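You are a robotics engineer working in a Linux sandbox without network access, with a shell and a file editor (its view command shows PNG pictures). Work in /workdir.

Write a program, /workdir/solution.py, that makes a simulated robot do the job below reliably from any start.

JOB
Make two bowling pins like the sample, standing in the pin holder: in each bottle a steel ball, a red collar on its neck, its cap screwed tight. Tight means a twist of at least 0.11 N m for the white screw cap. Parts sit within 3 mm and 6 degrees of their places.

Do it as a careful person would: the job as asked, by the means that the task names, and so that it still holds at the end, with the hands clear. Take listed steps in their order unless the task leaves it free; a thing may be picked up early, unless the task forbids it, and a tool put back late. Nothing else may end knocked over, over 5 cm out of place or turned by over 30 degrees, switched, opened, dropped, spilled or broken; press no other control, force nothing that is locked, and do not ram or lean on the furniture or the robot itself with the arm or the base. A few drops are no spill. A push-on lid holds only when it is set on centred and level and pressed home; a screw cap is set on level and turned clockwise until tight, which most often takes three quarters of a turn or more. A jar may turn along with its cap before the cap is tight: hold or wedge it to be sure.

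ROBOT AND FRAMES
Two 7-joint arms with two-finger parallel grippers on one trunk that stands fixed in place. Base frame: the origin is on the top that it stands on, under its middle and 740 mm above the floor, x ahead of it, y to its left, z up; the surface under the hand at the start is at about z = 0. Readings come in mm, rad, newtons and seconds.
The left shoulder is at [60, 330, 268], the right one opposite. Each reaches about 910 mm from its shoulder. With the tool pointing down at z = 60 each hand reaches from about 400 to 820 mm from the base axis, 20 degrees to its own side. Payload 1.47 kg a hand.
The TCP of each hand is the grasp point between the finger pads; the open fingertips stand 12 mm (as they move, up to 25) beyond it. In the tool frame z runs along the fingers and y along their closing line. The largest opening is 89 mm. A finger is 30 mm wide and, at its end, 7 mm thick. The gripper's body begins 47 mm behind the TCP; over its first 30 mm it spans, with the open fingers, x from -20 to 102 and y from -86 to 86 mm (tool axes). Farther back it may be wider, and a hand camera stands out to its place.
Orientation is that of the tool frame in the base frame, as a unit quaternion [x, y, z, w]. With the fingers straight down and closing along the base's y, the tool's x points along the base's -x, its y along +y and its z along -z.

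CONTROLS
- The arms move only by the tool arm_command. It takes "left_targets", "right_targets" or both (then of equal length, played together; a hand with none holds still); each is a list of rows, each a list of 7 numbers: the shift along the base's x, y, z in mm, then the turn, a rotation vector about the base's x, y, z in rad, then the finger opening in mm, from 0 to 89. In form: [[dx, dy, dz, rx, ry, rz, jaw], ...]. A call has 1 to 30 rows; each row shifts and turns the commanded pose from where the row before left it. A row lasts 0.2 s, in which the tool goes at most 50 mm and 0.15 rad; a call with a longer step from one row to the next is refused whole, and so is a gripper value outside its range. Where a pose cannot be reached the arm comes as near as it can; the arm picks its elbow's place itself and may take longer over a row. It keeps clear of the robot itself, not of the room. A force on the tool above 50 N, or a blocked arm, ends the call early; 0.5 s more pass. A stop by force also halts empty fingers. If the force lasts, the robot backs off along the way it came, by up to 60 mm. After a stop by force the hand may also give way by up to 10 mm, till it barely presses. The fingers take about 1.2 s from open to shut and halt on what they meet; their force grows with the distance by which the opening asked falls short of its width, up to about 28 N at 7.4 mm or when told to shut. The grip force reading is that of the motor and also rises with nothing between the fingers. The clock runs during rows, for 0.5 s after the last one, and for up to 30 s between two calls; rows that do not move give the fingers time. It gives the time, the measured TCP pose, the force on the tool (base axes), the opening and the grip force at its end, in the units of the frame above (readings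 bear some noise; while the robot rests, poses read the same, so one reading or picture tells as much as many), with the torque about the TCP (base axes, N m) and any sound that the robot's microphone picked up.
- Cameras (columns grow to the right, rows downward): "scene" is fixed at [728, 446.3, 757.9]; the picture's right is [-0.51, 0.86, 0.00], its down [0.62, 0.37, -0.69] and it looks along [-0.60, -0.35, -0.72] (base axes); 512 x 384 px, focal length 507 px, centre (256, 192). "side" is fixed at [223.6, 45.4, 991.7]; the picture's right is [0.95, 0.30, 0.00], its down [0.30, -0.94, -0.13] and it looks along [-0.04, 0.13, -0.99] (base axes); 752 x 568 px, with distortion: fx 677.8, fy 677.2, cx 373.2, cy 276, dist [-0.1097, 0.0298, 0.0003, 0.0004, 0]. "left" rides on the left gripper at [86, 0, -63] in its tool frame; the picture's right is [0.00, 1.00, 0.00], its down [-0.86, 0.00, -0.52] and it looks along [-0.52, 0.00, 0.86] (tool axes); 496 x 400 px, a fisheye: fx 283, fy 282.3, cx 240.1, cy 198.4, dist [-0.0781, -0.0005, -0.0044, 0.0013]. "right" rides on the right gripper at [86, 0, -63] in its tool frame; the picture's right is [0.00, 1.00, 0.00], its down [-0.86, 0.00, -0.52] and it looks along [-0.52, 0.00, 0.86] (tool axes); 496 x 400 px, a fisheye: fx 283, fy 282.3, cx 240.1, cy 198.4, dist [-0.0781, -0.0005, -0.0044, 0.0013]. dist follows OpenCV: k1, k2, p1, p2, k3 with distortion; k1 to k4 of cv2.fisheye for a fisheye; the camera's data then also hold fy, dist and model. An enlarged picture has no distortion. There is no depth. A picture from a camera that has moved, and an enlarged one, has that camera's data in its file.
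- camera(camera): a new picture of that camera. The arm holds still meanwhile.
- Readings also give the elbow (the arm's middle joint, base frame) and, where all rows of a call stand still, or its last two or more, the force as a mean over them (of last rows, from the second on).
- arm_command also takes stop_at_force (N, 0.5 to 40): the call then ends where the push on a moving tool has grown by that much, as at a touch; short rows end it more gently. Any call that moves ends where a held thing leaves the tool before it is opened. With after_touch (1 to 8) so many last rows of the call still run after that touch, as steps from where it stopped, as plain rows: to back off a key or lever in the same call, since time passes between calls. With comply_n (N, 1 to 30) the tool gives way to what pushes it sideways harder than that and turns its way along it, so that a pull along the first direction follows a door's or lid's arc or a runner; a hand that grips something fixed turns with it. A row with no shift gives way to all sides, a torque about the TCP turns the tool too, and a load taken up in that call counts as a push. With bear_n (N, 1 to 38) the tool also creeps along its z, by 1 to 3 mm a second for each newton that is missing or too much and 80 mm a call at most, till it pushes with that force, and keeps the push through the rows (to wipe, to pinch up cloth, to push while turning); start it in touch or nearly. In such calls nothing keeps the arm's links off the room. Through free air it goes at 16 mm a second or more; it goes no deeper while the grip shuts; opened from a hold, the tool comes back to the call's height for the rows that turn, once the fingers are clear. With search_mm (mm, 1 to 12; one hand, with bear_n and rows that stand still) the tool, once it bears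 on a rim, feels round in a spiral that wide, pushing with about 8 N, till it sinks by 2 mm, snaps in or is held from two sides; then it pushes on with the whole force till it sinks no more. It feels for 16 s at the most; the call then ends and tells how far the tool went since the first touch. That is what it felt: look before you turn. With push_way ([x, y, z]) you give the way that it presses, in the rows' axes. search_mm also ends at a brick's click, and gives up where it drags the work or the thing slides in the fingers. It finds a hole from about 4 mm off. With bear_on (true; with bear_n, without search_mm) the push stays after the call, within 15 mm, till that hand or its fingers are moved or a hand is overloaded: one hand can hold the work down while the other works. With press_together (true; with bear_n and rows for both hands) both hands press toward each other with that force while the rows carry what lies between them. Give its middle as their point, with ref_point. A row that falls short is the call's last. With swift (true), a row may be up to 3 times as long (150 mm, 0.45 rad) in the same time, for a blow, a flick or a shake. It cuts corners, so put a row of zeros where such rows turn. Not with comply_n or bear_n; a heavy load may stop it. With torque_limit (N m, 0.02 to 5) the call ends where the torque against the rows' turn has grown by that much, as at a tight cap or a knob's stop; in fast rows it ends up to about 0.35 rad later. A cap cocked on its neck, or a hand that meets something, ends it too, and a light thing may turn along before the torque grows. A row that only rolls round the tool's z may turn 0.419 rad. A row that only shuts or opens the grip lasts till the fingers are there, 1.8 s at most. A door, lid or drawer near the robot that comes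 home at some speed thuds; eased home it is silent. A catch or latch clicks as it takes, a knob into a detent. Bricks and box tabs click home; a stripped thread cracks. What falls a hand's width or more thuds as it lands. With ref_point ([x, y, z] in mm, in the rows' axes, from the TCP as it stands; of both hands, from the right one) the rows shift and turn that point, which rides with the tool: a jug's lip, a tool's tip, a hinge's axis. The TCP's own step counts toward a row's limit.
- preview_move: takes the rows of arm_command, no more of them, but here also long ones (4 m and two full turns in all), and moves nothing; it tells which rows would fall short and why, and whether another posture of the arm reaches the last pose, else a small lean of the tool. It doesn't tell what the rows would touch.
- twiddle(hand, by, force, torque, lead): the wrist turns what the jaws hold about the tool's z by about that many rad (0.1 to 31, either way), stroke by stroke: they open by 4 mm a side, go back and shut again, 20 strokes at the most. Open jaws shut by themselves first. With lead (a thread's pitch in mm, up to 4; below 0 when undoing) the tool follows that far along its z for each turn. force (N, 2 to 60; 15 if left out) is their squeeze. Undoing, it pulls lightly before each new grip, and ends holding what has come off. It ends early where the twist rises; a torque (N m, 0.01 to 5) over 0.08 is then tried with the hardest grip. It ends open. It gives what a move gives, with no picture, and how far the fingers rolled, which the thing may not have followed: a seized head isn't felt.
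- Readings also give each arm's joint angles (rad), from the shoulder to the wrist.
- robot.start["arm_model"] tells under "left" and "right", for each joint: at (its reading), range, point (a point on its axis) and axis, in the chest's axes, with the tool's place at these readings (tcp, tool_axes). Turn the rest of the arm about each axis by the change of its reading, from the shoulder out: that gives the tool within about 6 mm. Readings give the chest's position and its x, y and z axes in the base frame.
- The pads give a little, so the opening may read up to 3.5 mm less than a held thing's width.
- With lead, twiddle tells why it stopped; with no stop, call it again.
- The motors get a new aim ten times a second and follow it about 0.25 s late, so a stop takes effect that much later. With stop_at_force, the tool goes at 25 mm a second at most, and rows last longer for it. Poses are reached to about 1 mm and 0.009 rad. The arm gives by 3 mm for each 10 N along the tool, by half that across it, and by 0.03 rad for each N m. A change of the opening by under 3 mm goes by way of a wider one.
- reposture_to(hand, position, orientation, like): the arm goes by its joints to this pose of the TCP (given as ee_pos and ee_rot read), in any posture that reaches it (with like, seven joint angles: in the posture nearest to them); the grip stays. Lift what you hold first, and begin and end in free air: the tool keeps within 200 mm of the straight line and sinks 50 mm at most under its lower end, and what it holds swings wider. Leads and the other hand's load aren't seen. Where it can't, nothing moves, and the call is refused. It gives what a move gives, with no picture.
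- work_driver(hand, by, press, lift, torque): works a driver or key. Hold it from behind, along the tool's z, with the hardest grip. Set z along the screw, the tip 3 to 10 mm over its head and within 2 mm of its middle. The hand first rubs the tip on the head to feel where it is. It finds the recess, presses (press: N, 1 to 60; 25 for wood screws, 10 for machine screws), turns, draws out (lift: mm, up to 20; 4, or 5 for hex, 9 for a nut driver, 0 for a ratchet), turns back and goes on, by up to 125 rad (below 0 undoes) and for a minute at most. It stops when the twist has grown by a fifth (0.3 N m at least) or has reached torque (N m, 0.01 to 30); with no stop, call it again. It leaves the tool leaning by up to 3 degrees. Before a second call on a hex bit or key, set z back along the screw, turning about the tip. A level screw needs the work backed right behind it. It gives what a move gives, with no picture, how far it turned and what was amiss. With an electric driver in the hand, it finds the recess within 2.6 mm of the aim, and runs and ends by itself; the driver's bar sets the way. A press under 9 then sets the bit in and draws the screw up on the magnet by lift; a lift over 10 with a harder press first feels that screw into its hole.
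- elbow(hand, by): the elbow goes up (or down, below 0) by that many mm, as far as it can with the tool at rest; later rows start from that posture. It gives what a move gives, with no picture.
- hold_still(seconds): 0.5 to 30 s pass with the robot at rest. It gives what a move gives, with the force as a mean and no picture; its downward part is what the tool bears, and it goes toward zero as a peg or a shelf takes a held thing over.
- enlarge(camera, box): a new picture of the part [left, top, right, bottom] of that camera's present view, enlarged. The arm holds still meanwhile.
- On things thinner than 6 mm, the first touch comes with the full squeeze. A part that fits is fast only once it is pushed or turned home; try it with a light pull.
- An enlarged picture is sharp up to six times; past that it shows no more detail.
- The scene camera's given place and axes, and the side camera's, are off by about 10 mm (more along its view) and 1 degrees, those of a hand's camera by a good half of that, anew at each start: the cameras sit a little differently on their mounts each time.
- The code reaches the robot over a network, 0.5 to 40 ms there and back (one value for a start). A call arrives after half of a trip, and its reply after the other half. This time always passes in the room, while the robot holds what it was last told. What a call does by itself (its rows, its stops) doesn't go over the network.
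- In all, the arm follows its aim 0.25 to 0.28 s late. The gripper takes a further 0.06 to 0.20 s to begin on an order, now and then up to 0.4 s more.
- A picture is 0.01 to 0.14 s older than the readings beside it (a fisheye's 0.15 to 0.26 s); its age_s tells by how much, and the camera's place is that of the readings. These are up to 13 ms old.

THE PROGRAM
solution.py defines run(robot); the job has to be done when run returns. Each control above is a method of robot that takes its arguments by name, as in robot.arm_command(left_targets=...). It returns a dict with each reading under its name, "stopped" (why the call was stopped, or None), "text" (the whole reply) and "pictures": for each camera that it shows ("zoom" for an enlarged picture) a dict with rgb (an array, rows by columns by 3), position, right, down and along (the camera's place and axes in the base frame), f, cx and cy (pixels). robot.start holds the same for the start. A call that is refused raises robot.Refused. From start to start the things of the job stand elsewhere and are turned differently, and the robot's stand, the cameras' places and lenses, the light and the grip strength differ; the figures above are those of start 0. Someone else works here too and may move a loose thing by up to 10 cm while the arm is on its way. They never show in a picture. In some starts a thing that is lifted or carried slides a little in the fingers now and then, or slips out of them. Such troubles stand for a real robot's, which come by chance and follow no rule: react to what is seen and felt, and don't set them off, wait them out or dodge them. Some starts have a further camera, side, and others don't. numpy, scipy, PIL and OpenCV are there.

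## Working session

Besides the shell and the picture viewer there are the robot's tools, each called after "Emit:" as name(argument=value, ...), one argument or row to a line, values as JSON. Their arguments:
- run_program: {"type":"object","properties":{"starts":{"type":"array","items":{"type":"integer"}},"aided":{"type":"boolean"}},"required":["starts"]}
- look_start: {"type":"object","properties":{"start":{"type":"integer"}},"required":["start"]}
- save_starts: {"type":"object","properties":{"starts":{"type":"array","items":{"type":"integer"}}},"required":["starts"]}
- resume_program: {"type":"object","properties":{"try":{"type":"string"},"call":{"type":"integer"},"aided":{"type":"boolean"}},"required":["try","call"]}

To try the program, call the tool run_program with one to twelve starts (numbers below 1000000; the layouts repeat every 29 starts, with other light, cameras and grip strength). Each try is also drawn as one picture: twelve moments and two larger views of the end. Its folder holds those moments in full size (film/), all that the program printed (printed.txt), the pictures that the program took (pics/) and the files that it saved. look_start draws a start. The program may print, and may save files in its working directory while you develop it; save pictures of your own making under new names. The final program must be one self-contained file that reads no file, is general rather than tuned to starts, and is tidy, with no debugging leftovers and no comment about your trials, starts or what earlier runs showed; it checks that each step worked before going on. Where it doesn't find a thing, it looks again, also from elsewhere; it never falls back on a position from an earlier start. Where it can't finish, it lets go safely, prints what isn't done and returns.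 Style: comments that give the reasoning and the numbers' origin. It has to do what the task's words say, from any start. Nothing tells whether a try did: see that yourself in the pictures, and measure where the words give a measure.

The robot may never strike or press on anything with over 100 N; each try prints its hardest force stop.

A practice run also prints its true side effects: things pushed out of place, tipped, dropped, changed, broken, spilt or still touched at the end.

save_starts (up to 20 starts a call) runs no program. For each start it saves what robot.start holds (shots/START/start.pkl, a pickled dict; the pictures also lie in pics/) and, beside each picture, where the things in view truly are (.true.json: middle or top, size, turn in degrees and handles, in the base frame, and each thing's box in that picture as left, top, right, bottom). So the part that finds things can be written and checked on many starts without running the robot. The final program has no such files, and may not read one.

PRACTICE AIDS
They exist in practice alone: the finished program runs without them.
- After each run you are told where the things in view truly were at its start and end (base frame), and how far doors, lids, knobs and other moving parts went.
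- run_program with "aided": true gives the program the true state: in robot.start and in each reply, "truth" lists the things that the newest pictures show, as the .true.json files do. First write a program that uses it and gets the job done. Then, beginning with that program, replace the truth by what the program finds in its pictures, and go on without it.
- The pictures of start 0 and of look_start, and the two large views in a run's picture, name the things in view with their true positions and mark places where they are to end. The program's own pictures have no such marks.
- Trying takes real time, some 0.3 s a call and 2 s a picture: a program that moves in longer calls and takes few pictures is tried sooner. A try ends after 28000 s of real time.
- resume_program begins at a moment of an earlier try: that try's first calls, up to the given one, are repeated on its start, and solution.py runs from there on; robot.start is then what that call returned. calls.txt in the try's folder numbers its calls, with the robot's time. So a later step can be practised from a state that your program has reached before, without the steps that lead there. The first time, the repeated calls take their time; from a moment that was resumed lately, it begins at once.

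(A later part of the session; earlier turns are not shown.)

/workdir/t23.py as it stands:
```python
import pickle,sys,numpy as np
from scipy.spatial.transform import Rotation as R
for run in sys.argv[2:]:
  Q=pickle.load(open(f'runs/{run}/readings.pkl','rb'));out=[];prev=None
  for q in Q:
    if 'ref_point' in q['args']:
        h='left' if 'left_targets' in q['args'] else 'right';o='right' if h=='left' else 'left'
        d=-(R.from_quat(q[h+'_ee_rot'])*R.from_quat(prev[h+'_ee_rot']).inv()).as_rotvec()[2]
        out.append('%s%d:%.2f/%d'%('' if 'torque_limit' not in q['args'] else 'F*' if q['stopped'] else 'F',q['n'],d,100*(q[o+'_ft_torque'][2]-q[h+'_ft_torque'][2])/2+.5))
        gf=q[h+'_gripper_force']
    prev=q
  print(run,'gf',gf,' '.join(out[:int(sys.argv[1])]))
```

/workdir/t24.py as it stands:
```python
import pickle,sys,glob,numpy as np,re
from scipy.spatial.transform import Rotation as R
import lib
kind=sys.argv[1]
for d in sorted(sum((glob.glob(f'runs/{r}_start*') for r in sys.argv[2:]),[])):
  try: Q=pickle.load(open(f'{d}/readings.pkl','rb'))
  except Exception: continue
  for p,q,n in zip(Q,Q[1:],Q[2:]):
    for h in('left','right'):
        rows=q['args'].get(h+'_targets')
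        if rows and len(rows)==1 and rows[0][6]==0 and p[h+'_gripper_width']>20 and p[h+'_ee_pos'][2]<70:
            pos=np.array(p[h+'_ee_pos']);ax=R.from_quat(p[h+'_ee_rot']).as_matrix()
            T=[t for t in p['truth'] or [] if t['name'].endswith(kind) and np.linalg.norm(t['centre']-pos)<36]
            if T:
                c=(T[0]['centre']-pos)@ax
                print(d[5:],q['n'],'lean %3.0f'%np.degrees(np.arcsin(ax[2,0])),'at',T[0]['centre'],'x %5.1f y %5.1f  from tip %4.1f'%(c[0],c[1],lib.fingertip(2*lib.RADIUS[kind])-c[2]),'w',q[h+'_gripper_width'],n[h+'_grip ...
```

```bash
cd /workdir; sed -i "s/100\*(q\[o+'_ft_torque'\]\[2\]-q\[h+'_ft_torque'\]\[2\])\/2+.5/round(100*(q[h+'_ft_torque'][2]-q[o+'_ft_torque'][2])\/2)/; s/out.append('%s%d:%.2f\/%d'%('' if 'torque_limit' not in q\['args'\] else 'F\*' if q\['stopped'\] else 'F',q\['n'\],d,/out.append('%s%.2f\/%d'%('' if 'torque_limit' not in q['args'] else 'F*' if q['stopped'] else 'F',d,/" t23.py; python3 t23.py 60 036_start{11,4,6,2,9,10,13,14} | sed 's/F[12]\.[0-9]*\/-*[0-9]* /F /g'; grep -B12 -m1 "cannot reach" runs/036_start6/log.txt | sed 's/  */ /g' | cut -c1-170; python3 t24.py ball 036 | cut -c1-120; grep -h "fit take" runs/036_*/log.txt | sed 's/  */ /g' | cut -d' ' -f6- | cut -c1-140
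```

```text
036_start11 gf 27.4 F F F F F*1.16/-14 0.04/6 0.04/15 0.05/16 0.04/18 F F F F F F*0.18/-13 0.03/16 0.05/18 0.05/16
036_start4 gf 28.1 F F F F F*1.16/-13 0.04/15 0.05/14 0.04/18 F F F F F*1.21/-15 0.03/18 0.05/21 0.04/16
036_start6 gf 28.0 F F F F F*1.15/-13 0.03/13 0.05/16 0.04/20 F F F F F*1.16/-14 0.03/15 0.04/13 0.05/16 0.04/20 F*0.03/-16 0.03/19 0.05/20 0.03/45
036_start2 gf 24.0 F F F F F*1.11/-9 0.04/12 0.05/16 0.04/15 0.05/17 F F F F F*1.15/-13 0.04/12 0.05/15 0.04/15 0.04/20
036_start9 gf 26.9 F F F F F*1.16/-5 0.04/16 0.05/16 0.04/16 F F F F F*1.16/-6 0.04/14 0.04/14 0.04/20
036_start10 gf 23.8 F F F F F*1.16/-12 0.04/11 0.04/15 0.05/17 0.04/13 F F F F F*1.15/-8 0.04/11 0.05/15 0.04/16 0.05/18
036_start13 gf 27.9 F F F F F*1.17/-11 0.03/15 0.04/14 0.05/21 F F F F F*1.15/-12 0.04/12 0.04/15 0.05/18
036_start14 gf 28.0 F F F F F*1.15/-15 0.04/12 0.04/13 0.05/17 0.04/20 F F F F F F*0.17/-16 0.03/15 0.05/16 0.04/21
1080 560 #343 arm r 18 [219.5, 152.9, 138.7] F [-0.6, -0.1, 0.1] Tz -0.02 0.01 w 43.1 q7 -2.625 
1082 561 #344 arm r 2 [217.9, 153.9, 137.4] F [0.7, -0.5, -0.1] Tz -0.02 0.03 w 43.1 q7 -2.62 
1084 562 #345 arm r 2 [218.0, 153.8, 137.5] F [0.4, -0.4, 0.3] Tz 0.06 0.02 w 43.1 q7 -2.62 
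1088 563 #346 arm r 1 [218.9, 153.2, 137.6] F [0.5, 0.2, 0.04] Tz 0.02 -0.02 w 30.4 q7 -2.621 
1099 566 #347 arm r 16 {'torque_limit': 0.1, 'bear_n': 4.0} [219.3, 153.3, 137.1] F [0.7, -0.3, 0.4] Tz 0.14 -0.13 w 30.4 q7 -1.496 stopped in row 10 (right hand): the to
1102 567 #348 arm r 3 [219.0, 153.4, 136.9] F [-0.1, 0.2, 0.6] Tz -0.12 0.17 w 30.4 q7 -1.464 
1106 568 #349 arm r 3 [219.1, 153.5, 136.9] F [0.1, -1.7, 2.8] Tz -0.12 0.14 w 30.4 q7 -1.422 
1109 569 #350 arm r 3 [219.1, 153.4, 136.9] F [-0.1, 0.0, -0.2] Tz -0.16 0.17 w 30.4 q7 -1.374 
1113 570 #351 arm r 3 [219.1, 153.3, 136.9] F [0.1, 0.2, -0.7] Tz -0.21 0.19 w 30.4 q7 -1.335 
1116 571 #352 arm r 1 [219.1, 153.3, 136.8] F [-0.23, 0.42, 0.51] Tz -0.03 -0.03 w 42.5 q7 -1.326 
1119 572 #353 arm r 6 [219.0, 154.0, 166.1] F [0.4, -1.2, -0.1] Tz 0.0 0.01 w 42.5 q7 -1.344 ['right hand out of reach, approached as far as the arm can: row 3 (row 3: th
1121 573 #354 arm r 4 [219.1, 153.7, 166.0] F [-0.2, 0.1, 0.0] Tz 0.02 0.01 w 42.5 q7 -1.344 ['right hand out of reach, approached as far as the arm can: row 1 (row 1: th
1121 573 #354 SETBACK in tighten the right hand cannot reach that far
036_start10 73 lean   0 at [349.0, 284.0, 26.0] x  -1.5 y  -1.1  from tip  7.2 w 15.9 15.9
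036_start10 95 lean  15 at [287.0, 403.0, 14.0] x -11.1 y  -0.6  from tip  5.8 w 16.0 16.0
036_start11 79 lean -15 at [112.0, 215.0, 8.0] x   9.8 y  -3.7  from tip  5.8 w 16.0 16.0
036_start11 104 lean  45 at [152.0, 372.0, 8.0] x -12.6 y  -0.7  from tip  1.7 w 16.0 16.0
036_start13 76 lean  15 at [265.0, 391.0, 14.0] x  -8.9 y  -1.1  from tip  4.5 w 15.6 15.6
036_start13 100 lean  30 at [180.0, 396.0, 14.0] x -10.1 y  -1.3  from tip  5.4 w 16.1 16.1
036_start14 81 lean  15 at [159.0, 452.0, 8.0] x  -8.5 y   0.4  from tip  5.7 w 16.1 16.1
036_start14 105 lean  15 at [165.0, 497.0, 8.0] x  -9.9 y   0.0  from tip  5.0 w 16.2 16.2
036_start2 72 lean  15 at [340.0, 349.0, 14.0] x  -9.9 y  -1.4  from tip  4.9 w 15.8 15.8
036_start2 95 lean  15 at [271.0, 504.0, 8.0] x  -9.6 y  -0.6  from tip  5.8 w 15.9 15.9
036_start4 80 lean   0 at [181.0, 121.0, 8.0] x   0.7 y  -0.9  from tip  6.8 w 15.9 15.9
036_start4 106 lean -15 at [201.0, 239.0, 8.0] x  10.5 y  -1.5  from tip  5.3 w 15.8 15.8
036_start6 77 lean -15 at [114.0, 13.0, 8.0] x  10.4 y  -0.6  from tip  5.4 w 15.8 15.8
036_start6 106 lean   0 at [296.0, 133.0, 14.0] x  -0.0 y  -2.9  from tip  5.9 w 15.8 15.8
036_start9 76 lean  15 at [273.0, -39.0, 14.0] x  -9.6 y  -1.5  from tip  5.5 w 16.2 16.2
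036_start9 101 lean  -0 at [126.0, 29.0, 8.0] x   0.8 y  -1.4  from tip  5.5 w 16.0 16.0
take<g v16 ball 0.75/79 [348. 284.3 26. ] moved [0.5 0.3 0. ] tilt 0.0 ('true', [349.0, 284.0, 26.0], 0)
take<g v20 ball 0.93/69 [285.3 401.5 14. ] moved [-0.2 0.8 0. ] tilt 0.0 ('true', [287.0, 403.0, 14.0], 0)
take<g v16 ball 0.77/83 [109.2 214.1 8. ] moved [-0.7 -0.4 0. ] tilt 0.0 ('true', [112.0, 215.0, 8.0], 0)
take<g v20 ball 0.68/73 [152.2 372.5 8. ] moved [0.7 1. 0. ] tilt 0.0 ('true', [152.0, 372.0, 8.0], 0)
take<g v16 ball 0.78/69 [265. 389.9 14. ] moved [ 0.2 -0.5 0. ] tilt 0.0 ('true', [265.0, 391.0, 14.0], 0)
take<g v20 ball 0.89/62 [180.4 397.1 14. ] moved [0.7 0.3 0. ] tilt 0.0 ('true', [180.0, 396.0, 14.0], 0)
take<g v17 ball 0.96/69 [159.8 451.8 8. ] moved [0.4 0.3 0. ] tilt 0.0 ('true', [159.0, 452.0, 8.0], 0)
take<g v21 ball 0.81/69 [165. 496.9 8. ] moved [-0.1 0.4 0. ] tilt 0.0 ('true', [165.0, 497.0, 8.0], 0)
take<g v16 ball 0.72/69 [338.4 349.9 14. ] moved [0. 0.6 0. ] tilt 0.0 ('true', [340.0, 349.0, 14.0], 0)
take<g v20 ball 0.83/69 [269.6 504.3 8. ] moved [-0. 0.7 0. ] tilt 0.0 ('true', [271.0, 504.0, 8.0], 129)
take<g v17 ball 0.91/75 [181.9 121.8 8. ] moved [0.1 0.4 0. ] tilt 0.0 ('true', [181.0, 121.0, 8.0], 0)
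take<g v21 ball 0.80/79 [200.4 237.4 8. ] moved [-0.2 -0.7 0. ] tilt 0.0 ('true', [201.0, 239.0, 8.0], 0)
take<g v16 ball 0.84/82 [113.9 11.6 8. ] moved [ 0.2 -0.8 0. ] tilt 0.0 ('true', [114.0, 13.0, 8.0], 0)
take<g v20 ball 0.90/78 [293.9 132.1 14. ] moved [-0.2 -0.4 0. ] tilt 0.0 ('true', [296.0, 133.0, 14.0], 0)
take<g v16 ball 0.83/69 [273.9 -38.4 14. ] moved [0.7 0.6 0. ] tilt 0.0 ('true', [273.0, -39.0, 14.0], 0)
take<g v20 ball 0.82/78 [126.9 29.8 8. ] moved [ 1. -0.2 0. ] tilt 0.0 ('true', [126.0, 29.0, 8.0], 0)
```

```bash
cd /workdir; ls; wc -l src/*.py; cat build.py
```

```text
__pycache__
build.py
calib.pkl
dev.py
devpatch.py
domes.pkl
dry.py
dryall.sh
ds.py
dv.py
ed.py
exp1.py
fake.py
k0.py
kin.py
lg.sh
lib.py
map.pkl
mont.py
pics
pr.sh
runs
shots
show.py
solution.py
src
start0
t1.py
t10.py
t11.py
t12.py
t13.py
t14.py
t15.py
t16.py
t17.py
t18.py
t19.py
t2.py
t20.py
t21.py
t22.py
t23.py
t24.py
t25.py
t26.py
t27.py
t3.py
t4.py
t5.py
t6.py
t7.py
t8.py
t9.py
tr.py
v
vz.py
   52 src/a_head.py
  305 src/b_arm.py
  263 src/c_camera.py
  360 src/d_find.py
  167 src/e_rig.py
  217 src/f_plan.py
  393 src/g_job.py
 1757 total
import glob,sys
parts=sorted(glob.glob('/workdir/src/*.py'))
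txt=''.join(open(p).read().rstrip()+'\n\n\n' for p in parts).rstrip()+'\n'
open('/workdir/lib.py','w').write(txt)
if len(sys.argv)>1: open('/workdir/solution.py','w').write(txt+(open('/workdir/devpatch.py').read() if sys.argv[1]=='dev' else ''))
print(len(txt.split('\n')),'lines')
```

```bash
cd /workdir; cat src/g_job.py
```

```text
# ---------------------------------------------------------------- the job

# Where each hand looks from: the TCP's place, its yaw and its lean (degrees). Together they show
# all the table within reach from several sides, also round the robot's foot and the post.
SURVEY = {
    'right': [((230, -20, 290), 0, 0), ((290, 40, 300), 80, -15), ((330, 120, 280), 180, 10), ((250, 150, 290), -90, -15)],
    'left': [((320, 250, 290), 0, -15), ((310, 380, 290), 60, 0), ((340, 470, 280), 180, 10), ((260, 520, 290), -90, -15)]}
LOOK_GAP = 32.0  # a held part is aimed from this far above its place, so that the camera sees both
TOUCH, BEARING = 6.0, 4.0  # N: well above the force readings' noise of 0.5 N, and moves nothing much
# N m. The task asks for 0.11; the mean of three readings scatters by 0.01, and weak pads slip at about 0.2.
TIGHT = 0.15
HOOKED = ('collar', 'cap')
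NEARBY = np.vstack([np.zeros(3), circle(5, 0, count=6), circle(10, 0, count=10)])  # a fit finds its way from 3 mm off
ATTEMPTS = 14


class Job:
    def __init__(self, robot):
        self.table = Table()
        self.rig = Rig(robot, self.table)
        self.failed = []  # the tool poses of grips that did not get their part up

    def survey(self, turn):
        """Look the table over with both hand cameras; `turn` varies the views of a later round."""
        rig, views = self.rig, []
        self.table.known = False
        for hand, stations in SURVEY.items():
            rig.park(OTHER[hand])
            space = rig.space(hand, rig.width(hand), rig.held[hand])
            found = [best_posture(space, [(np.array(place, float), tool_down(np.radians(yaw) + turn, np.radians(lean)))])
                     for place, yaw, lean in stations]
            goals = [q[0] for _, q in filter(None, found)]
            while goals:
                rig.travel(hand, goals.pop(int(np.argmin([abs(q - rig.joints(hand)).max() for q in goals]))))
                views.append(rig.look(hand))
        self.table.update(views)

    def take(self, hand, grip, posture, part):
        """Go to a loose part, measure it from close by, and lift it. Gives False where the
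        robot will not make that grip."""
        rig = self.rig
        rig.park(OTHER[hand])
        rig.grip(hand, grip.opening)
        rig.travel(hand, posture)
        # A ball mirrors the table along its rim, so less of its outline shows.
        if self.table.measure([rig.look(hand)], part, (6, 4, 3, 2)) < (0.25 if part.kind == 'ball' else 0.45):
            raise Setback(f'the {part.kind} is no longer where it was seen')
        if part.kind == 'ball':
            guess = Part('ball', part.pos)
            part.pos = (best_fit(rig.look(hand, part.solids()[0]), [guess], freedom([3, 3, 0], [0, 0, 0])) or part).pos
        pos, axes = grip.on(part)
        self.failed.append((pos, axes))
        if not rig.reaches(hand, pos - axes[:, 2]):
            return False
        rig.move(hand, pos - (50 if part.kind != 'bottle' else 70) * axes[:, 2], axes)
        if not rig.feel(hand, pos - 2 * axes[:, 2], axes, TOUCH):
            raise Setback(f'the fingers met something on their way to the {part.kind}')
        rig.align(hand, pos, 0.9)
        held = grip.holding(part.kind)
        held.pos += (pos - rig.pose(hand)[0]) @ axes * [1, 0, 1]
        self.clasp(hand, part.kind)
        rig.held[hand] = held
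        self.table.loose.remove(part)
        rig.feel(hand, pos + LIFT * UP, None, 15)
        rig.move(hand, pos - APPROACH * axes[:, 2])
        self.failed.pop()
        return True

    def clasp(self, hand, kind):
        """Shut the fingers on a part; its width tells that they have it. The pads give by up to 3.5 mm."""
        self.rig.grip(hand, 0)
        if not -4.5 < self.rig.width(hand) - 2 * RADIUS[kind] < 2:
            raise Setback(f'the {hand} hand did not get hold of the {kind}')

    def let_go(self, hand, bearing=False):
        """Open and draw back. A falling ball can kick the light bottle out of its hole, so there
        the fingers open only just enough, and keep bearing on the bottle's rim."""
        rig = self.rig
        rig.held[hand] = None
        if bearing:
            rig.open_bearing(hand, rig.width(hand) + 3.6, BEARING)
        else:
            rig.grip(hand, rig.width(hand) + RELEASE)
        pos, axes = rig.pose(hand)
        rig.move(hand, pos - 35 * axes[:, 2] + 4 * UP, step=12)
        rig.move(hand, withdrawn(pos, axes))

    def plan_aside(self, hand, held, without=()):
        """The cost and posture for standing a held part on a free spot, and that seat."""
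        for spot in self.table.free_spots():
            seat = spot + HALF_HEIGHT[held.kind] * UP
            plan = plan_setting(self.rig, hand, held, seat + 2 * UP, 60, without)
            if plan:
                return *plan, seat
        return None

    def set_aside(self, hand):
        rig, held = self.rig, self.rig.held[hand]
        plan = self.plan_aside(hand, held)
        if plan is None:
            raise Setback(f'there is no room to put the {held.kind} down')
        rig.park(OTHER[hand])
        rig.travel(hand, plan[1])
        pos = rig.pose(hand)[0] + plan[2] - rig.load(hand).pos
        rig.feel(hand, pos + 6 * UP, None, TOUCH)
        rig.press(hand, BEARING, pos[2] - 15)
        self.table.loose.append(Part(held.kind, np.r_[rig.load(hand).pos[:2], plan[2][2]]))
        self.let_go(hand)

    def first_plan(self, parts, onward):
        """The first of the parts that a hand can take and set down again, and how."""
        for part in parts:
            plan = plan_taking(self.rig, part, lambda hand, held: onward(hand, held, [part]), self.failed)
            if plan:
                return *plan, part
        return None

    def fetch(self, kind, pin):
        """Take up a part of that kind, with a hand that can bring it to the pin. Where no grip
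        allows that, the part or one of its neighbours is first moved to a free spot."""
        table, unmoved = self.table, list(self.table.loose)
        for _ in range(8):
            parts = sorted((part for part in table.loose if part.kind == kind), key=lambda part: -pin.side * table.side(part))
            if not parts:
                raise Setback(f'no {kind} was found')
            plan = self.first_plan(parts, lambda hand, held, without: self.plan_fitting(hand, held, pin, without))
            if plan:
                if self.take(*plan):
                    return plan[0]
                continue
            gaps = {other: min(flat_gap(other.pos, part.pos) for part in parts) for other in unmoved}
            plan = self.first_plan(sorted((other for other in unmoved if gaps[other] < 110), key=gaps.get), self.plan_aside)
            if plan is None:
                break
            if self.take(*plan):
                unmoved.remove(plan[3])
                self.set_aside(plan[0])
        raise Setback(f'no hand can get at the {kind}')

    def plan_fitting(self, hand, held, pin, without=()):
        hover = MEETS[held.kind] + LOOK_GAP - HOME[held.kind]
        return plan_setting(self.rig, hand, held, pin.part(held.kind).pos, hover, [pin, *without], held.kind in HOOKED)

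    def locate(self, view, pin, covers=()):
        """Measure where a pin, or its empty hole, stands; parts that may hide it are given."""
        table = self.table
        old = table.holder if pin.done == 0 else pin.part('bottle')
        behind = [*covers, *(part for other in table.pins for part in other.parts() if other is not pin or part.kind != 'bottle')]
        behind += [table.holder] * (pin.done > 0)
        new = best_fit(view, (type(old)(old.kind, old.pos + shift, old.axes, behind) for shift in NEARBY),
                       freedom([4, 4, 0], [0, 0, 0.02]))
        if new is None:
            raise Setback(f'the {old.kind} is no longer where it was seen')
        if pin.done == 0:
            table.slabs[1] = new
        pin.place = table.hole(pin) if pin.done == 0 else new.pos * [1, 1, 0]

    def aim(self, hand, pin):
        """Measure the held part and its place in one picture, so that the camera's errors cancel.
        The pads centre a part between them; along them it may have slid or tipped."""
        rig = self.rig
        part, (pos, axes) = rig.load(hand), rig.pose(hand)
        level = MEETS[part.kind] - HALF_HEIGHT[part.kind]
        view = rig.look(hand, np.vstack(part.solids() + [circle(26, z, pin.place) for z in (level, max(level - 35, 24))]))
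        seen = best_fit(view, (Part(part.kind, part.pos + axes @ slide, part.axes) for slide in NEARBY[:, [0, 2, 1]]),
                        freedom([3, 0.5, 3], [0, 0.1 * (part.kind != 'ball'), 0], axes))
        if seen:
            rig.held[hand] = Part(part.kind, (seen.pos - pos) @ axes, axes.T @ seen.axes)
        self.locate(view, pin, [rig.load(hand)])

    def hook(self, hand, pin, axes):
        """A collar or cap fits its neck to under a millimetre, finer than the arm moves. So it is
        tipped, its low edge dipped beside the neck and drawn against it, and only then set level.
        The bottle gives by that millimetre or two, and so centres itself in the bore."""
        rig, held, aslant = self.rig, self.rig.held[hand], tipped(axes)
        low = unit(aslant @ held.axis * [1, 1, 0])
        edge = held.pos + BORE * low @ axes - HALF_HEIGHT[held.kind] * held.axis
        rim = pin.place + (HOME['bottle'] + HALF_HEIGHT['bottle']) * UP + NECK_RADIUS * low
        rig.move(hand, rim + 3.5 * low + 7 * UP - aslant @ edge, aslant, step=15)
        rig.align(hand, rim + 3.5 * low + 3 * UP - aslant @ edge, 0.7)
        for out, depth, turned in ((3.5, 3, aslant), (-1.2, 3, aslant), (-1.2, 3.5, axes), (BORE - NECK_RADIUS, 6, axes)):
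            rig.feel(hand, rim + out * low - depth * UP - turned @ edge, turned, TOUCH)

    def fit_in(self, hand, pin):
        """Lower the held part to its place. The height at which it bears tells whether it went home."""
        rig = self.rig
        kind, plan = rig.held[hand].kind, self.plan_fitting(hand, rig.held[hand], pin)
        if plan is None:
            raise Setback(f'the {hand} hand cannot bring the {kind} to its place')
        rig.travel(hand, plan[1])
        above = rig.pose(hand)
        for _ in range(5):
            self.aim(hand, pin)
            held, axes = rig.held[hand], rig.pose(hand)[1]
            axes = upright(held, np.arctan2(-axes[0, 1], axes[1, 1]))
            origin = pin.place - axes @ held.pos
            if kind in HOOKED:
                self.hook(hand, pin, axes)
            else:
                rig.move(hand, origin + (MEETS[kind] + 9) * UP, axes, step=15)
                rig.align(hand, origin + (MEETS[kind] + 5) * UP, 0.7)
            rig.press(hand, BEARING, origin[2] + HOME[kind] + 0.7)
            if rig.load(hand).pos[2] < HOME[kind] + 3:
                return self.let_go(hand, kind == 'ball')
            rig.feel(hand, np.r_[rig.pose(hand)[0][:2], above[0][2]], None, 15)
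            rig.move(hand, *above)
        raise Setback(f'the {kind} would not go into its place')

    def inspect(self, hand, pin, kind):
        """Look at what was put on a pin; gives that part as it sits, or None."""
        view = self.rig.look(hand, np.vstack([circle(24, z, pin.place) for z in (20 if kind == 'bottle' else 85, 145)]))
        behind = {'bottle': [self.table.holder], 'collar': pin.parts(), 'cap': []}[kind]
        heights = np.linspace(TIGHT_CAP_HEIGHT if kind == 'cap' else HOME[kind], MEETS[kind], 4)
        return best_fit(view, (Part(kind, pin.place + height * UP, behind=behind) for height in heights),
                        freedom([1, 1, 4], [0.05, 0.05, 0]))

    def holds_ball(self, pin):
        """Look straight down the bottle's neck. The floor is evenly dull, its light varying by
        a third; a ball shines more than twice as brightly as the shadow round it."""
        hand, posture = plan_looking(self.rig, pin.place, -0.4, 265)
        self.rig.park(OTHER[hand])
        self.rig.travel(hand, posture)
        view = self.rig.look(hand, circle(14, 124, pin.place))
        self.locate(view, pin)
        inside = np.vstack([circle(radius, 124, pin.place) for radius in np.arange(1, 7.6, 0.25)])
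        dark, bright = np.percentile(view.sample(view.shade('light'), inside), [4, 85])
        return bright > 1.7 * dark

    def is_home(self, pin, kind, hand=None):
        """Check a step by sight. A part that sits askew counts as a loose one, to be taken up again."""
        if kind == 'ball':
            return self.holds_ball(pin)
        if hand is None:
            hand, posture = plan_looking(self.rig, pin.place, 0, 265)
            self.rig.park(OTHER[hand])
            self.rig.travel(hand, posture)
        part = self.inspect(hand, pin, kind)
        # A cap that is halfway down has taken the thread, and would bring its bottle along if lifted.
        if part and part.pos[2] < HOME[kind] + (6 if kind == 'cap' else 3):
            return flat_gap(part.pos, pin.place) < 5
        self.table.loose += [part] if part else []
        return False

    def twist(self, hand, pin):
        """The torque with which a hand turns a cap clockwise: the mean of what both wrists feel about the pin's axis."""
        felt = {h: self.rig.last[h + '_ft_torque'][2] + np.cross(self.rig.pose(h)[0] - pin.place, self.rig.last[h + '_force'])[2] / 1000
                for h in HANDS}
        return (felt[hand] - felt[OTHER[hand]]) / 2

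    def turn(self, hand, pin, angle, step, **options):
        """Turn the tool clockwise about the pin's axis; gives the angle that it really turned by."""
        rig = self.rig
        (pos, axes), count = rig.pose(hand), int(np.ceil(angle / step))
        rig.rows(hand, [[0, 0, 0, 0, 0, -angle / count]] * count + [np.zeros(6)],
                 ref_point=[*map(float, (pin.place - pos)[:2]), 0.0], **options)
        return -Rotation.from_matrix(rig.pose(hand)[1] @ axes.T).as_rotvec()[2]

    def screw(self, plan, pin):
        """Turn the cap clockwise, stroke by stroke, till it is tight."""
        rig, hand, (last, first), turned = self.rig, plan.hand, plan.yaws, 0.0
        if not rig.feel(hand, *cap_grip(pin.part('cap').pos, (first + last) / 2, plan.lean), TOUCH):
            raise Setback('the fingers met something on their way to the cap')
        while turned < 14:  # the thread takes a turn and a half, and draws the cap down 3.3 mm a turn
            pos, axes = cap_grip(pin.place + max(TIGHT_CAP_HEIGHT, HOME['cap'] - turned / 2) * UP, first, plan.lean)
            rig.grip(hand, CAP_OPENING)
            rig.move(hand, pos, axes)
            rig.align(hand, pos, 0.9)
            self.clasp(hand, 'cap')
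            left, twists = first - last, []
            while left > 0.3:
                made = self.turn(hand, pin, left - 0.2, 0.14, torque_limit=0.1, bear_n=BEARING, push_way=[0, 0, -1])
                # A stop by torque lets the wrists spring back. So the cap is then turned on in
                # small plain steps, after which the twist stands and can be read.
                seated = bool(rig.last['stopped'])
                while seated and made < left:
                    made += max(0.03, self.turn(hand, pin, 0.045, 0.03))
                    twists.append(self.twist(hand, pin))
                    if sum(twists[-3:]) > 3 * TIGHT:
                        return
                    seated = twists[-1] > 0.05
                left, turned = left - max(made, 0.2), turned + max(made, 0.2)
        raise Setback('the cap did not get tight')

    def tighten(self, pin):
        """One hand holds the bottle from the side while the other screws its cap down."""
        rig, plan = self.rig, plan_screwing(self.rig, pin)
        if plan is None:
            raise Setback('the hands cannot both get at the pin')
        hand, other, (pos, axes), planned = plan.hand, OTHER[plan.hand], plan.hold, pin.place
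        whole = np.vstack([circle(24, z, pin.place) for z in (60, 135)])
        rig.park(hand)
        rig.grip(other, HOLD_OPENING)
        rig.travel(other, plan.beside)
        self.locate(rig.look(other, whole), pin)
        pos = pos + pin.place - planned
        rig.move(other, pos - 50 * axes[:, 2], axes)
        if not rig.feel(other, pos, axes, TOUCH):
            raise Setback('the fingers met something on their way to the bottle')
        rig.align(other, pos, 0.5)
        self.clasp(other, 'bottle')
        rig.grip(hand, CAP_OPENING)
        rig.travel(hand, plan.above)
        cap = self.inspect(hand, pin, 'cap')
        if cap is None:
            raise Setback('the cap is no longer on the bottle')
        pin.place = cap.pos * [1, 1, 0]
        self.screw(plan, pin)
        rig.grip(hand, CAP_OPENING)
        top, top_axes = rig.pose(hand)
        rig.move(hand, top - 68 * top_axes[:, 2], step=15)
        cap = self.inspect(hand, pin, 'cap')
        rig.park(hand)
        rig.grip(other, HOLD_OPENING)
        rig.move(other, pos - 50 * axes[:, 2], step=15)
        rig.move(other, withdrawn(pos, axes))
        self.locate(rig.look(other, whole), pin)
        if cap is None or cap.pos[2] > TIGHT_CAP_HEIGHT + 2.2:
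            raise Setback('the cap is not screwed right down')

    def advance(self, pin):
        """Do a pin's next step."""
        if pin.done == len(STEPS):
            self.tighten(pin)
        else:
            kind, table = STEPS[pin.done], self.table
            # A part that is missing after a setback may have ended in its place all the same.
            missing = sum(p.done <= pin.done for p in table.pins) > sum(part.kind == kind for part in table.loose)
            if not (missing and pin.setbacks and self.is_home(pin, kind)):
                hand = self.fetch(kind, pin)
                self.fit_in(hand, pin)
                if not self.is_home(pin, kind, hand):
                    raise Setback(f'the {kind} does not sit in its place')
        pin.done, pin.setbacks = pin.done + 1, 0

    def back_off(self):
        """Get both hands away from the table: an empty one opens and backs out, a loaded one lifts."""
        rig = self.rig
        for hand in sorted(HANDS, key=lambda hand: -rig.pose(hand)[0][2]):
            pos, axes = rig.pose(hand)
            if pos[2] < 170 and rig.held[hand]:
                rig.feel(hand, pos + 50 * UP, None, 15)
            elif pos[2] < 170:
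                if rig.jaw[hand] == 0:
                    rig.grip(hand, min(OPEN, rig.width(hand) + RELEASE))
                rig.feel(hand, pos - 60 * axes[:, 2], None, 15)
            rig.park(hand)

    def empty_hands(self):
        for hand in HANDS:
            if self.rig.held[hand]:
                self.set_aside(hand)

    def finish(self):
        self.back_off()
        self.empty_hands()
        self.back_off()

    def unfinished(self):
        return [pin for pin in self.table.pins if pin.done <= len(STEPS)]

    def work(self, attempt):
        """Survey the table and do all that is left, both pins step by step."""
        if attempt:
            self.back_off()
        self.survey(0.45 * ((attempt + 1) % 3 - 1))
        self.empty_hands()
        while pins := [pin for pin in self.unfinished() if pin.setbacks < 4]:
            pin = min(pins, key=lambda pin: pin.done)
            try:
                self.advance(pin)
            except Setback:
                pin.setbacks += 1
                raise


def persist(robot, action, times):
    """Call action(attempt) till it goes through."""
    for attempt in range(times):
        try:
            return action(attempt)
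        except (Setback, robot.Refused) as setback:
            print('Setback:', setback)


def run(robot):
    job = Job(robot)
    persist(robot, job.work, ATTEMPTS)
    persist(robot, lambda attempt: job.finish(), 4)
    for pin in job.unfinished():
        left = [f'put the {kind} in' for kind in STEPS[pin.done:]] + ['tighten the cap']
        print('Not done for one pin:', ', '.join(left))
    if not job.unfinished():
        print('Both pins are made.')
```

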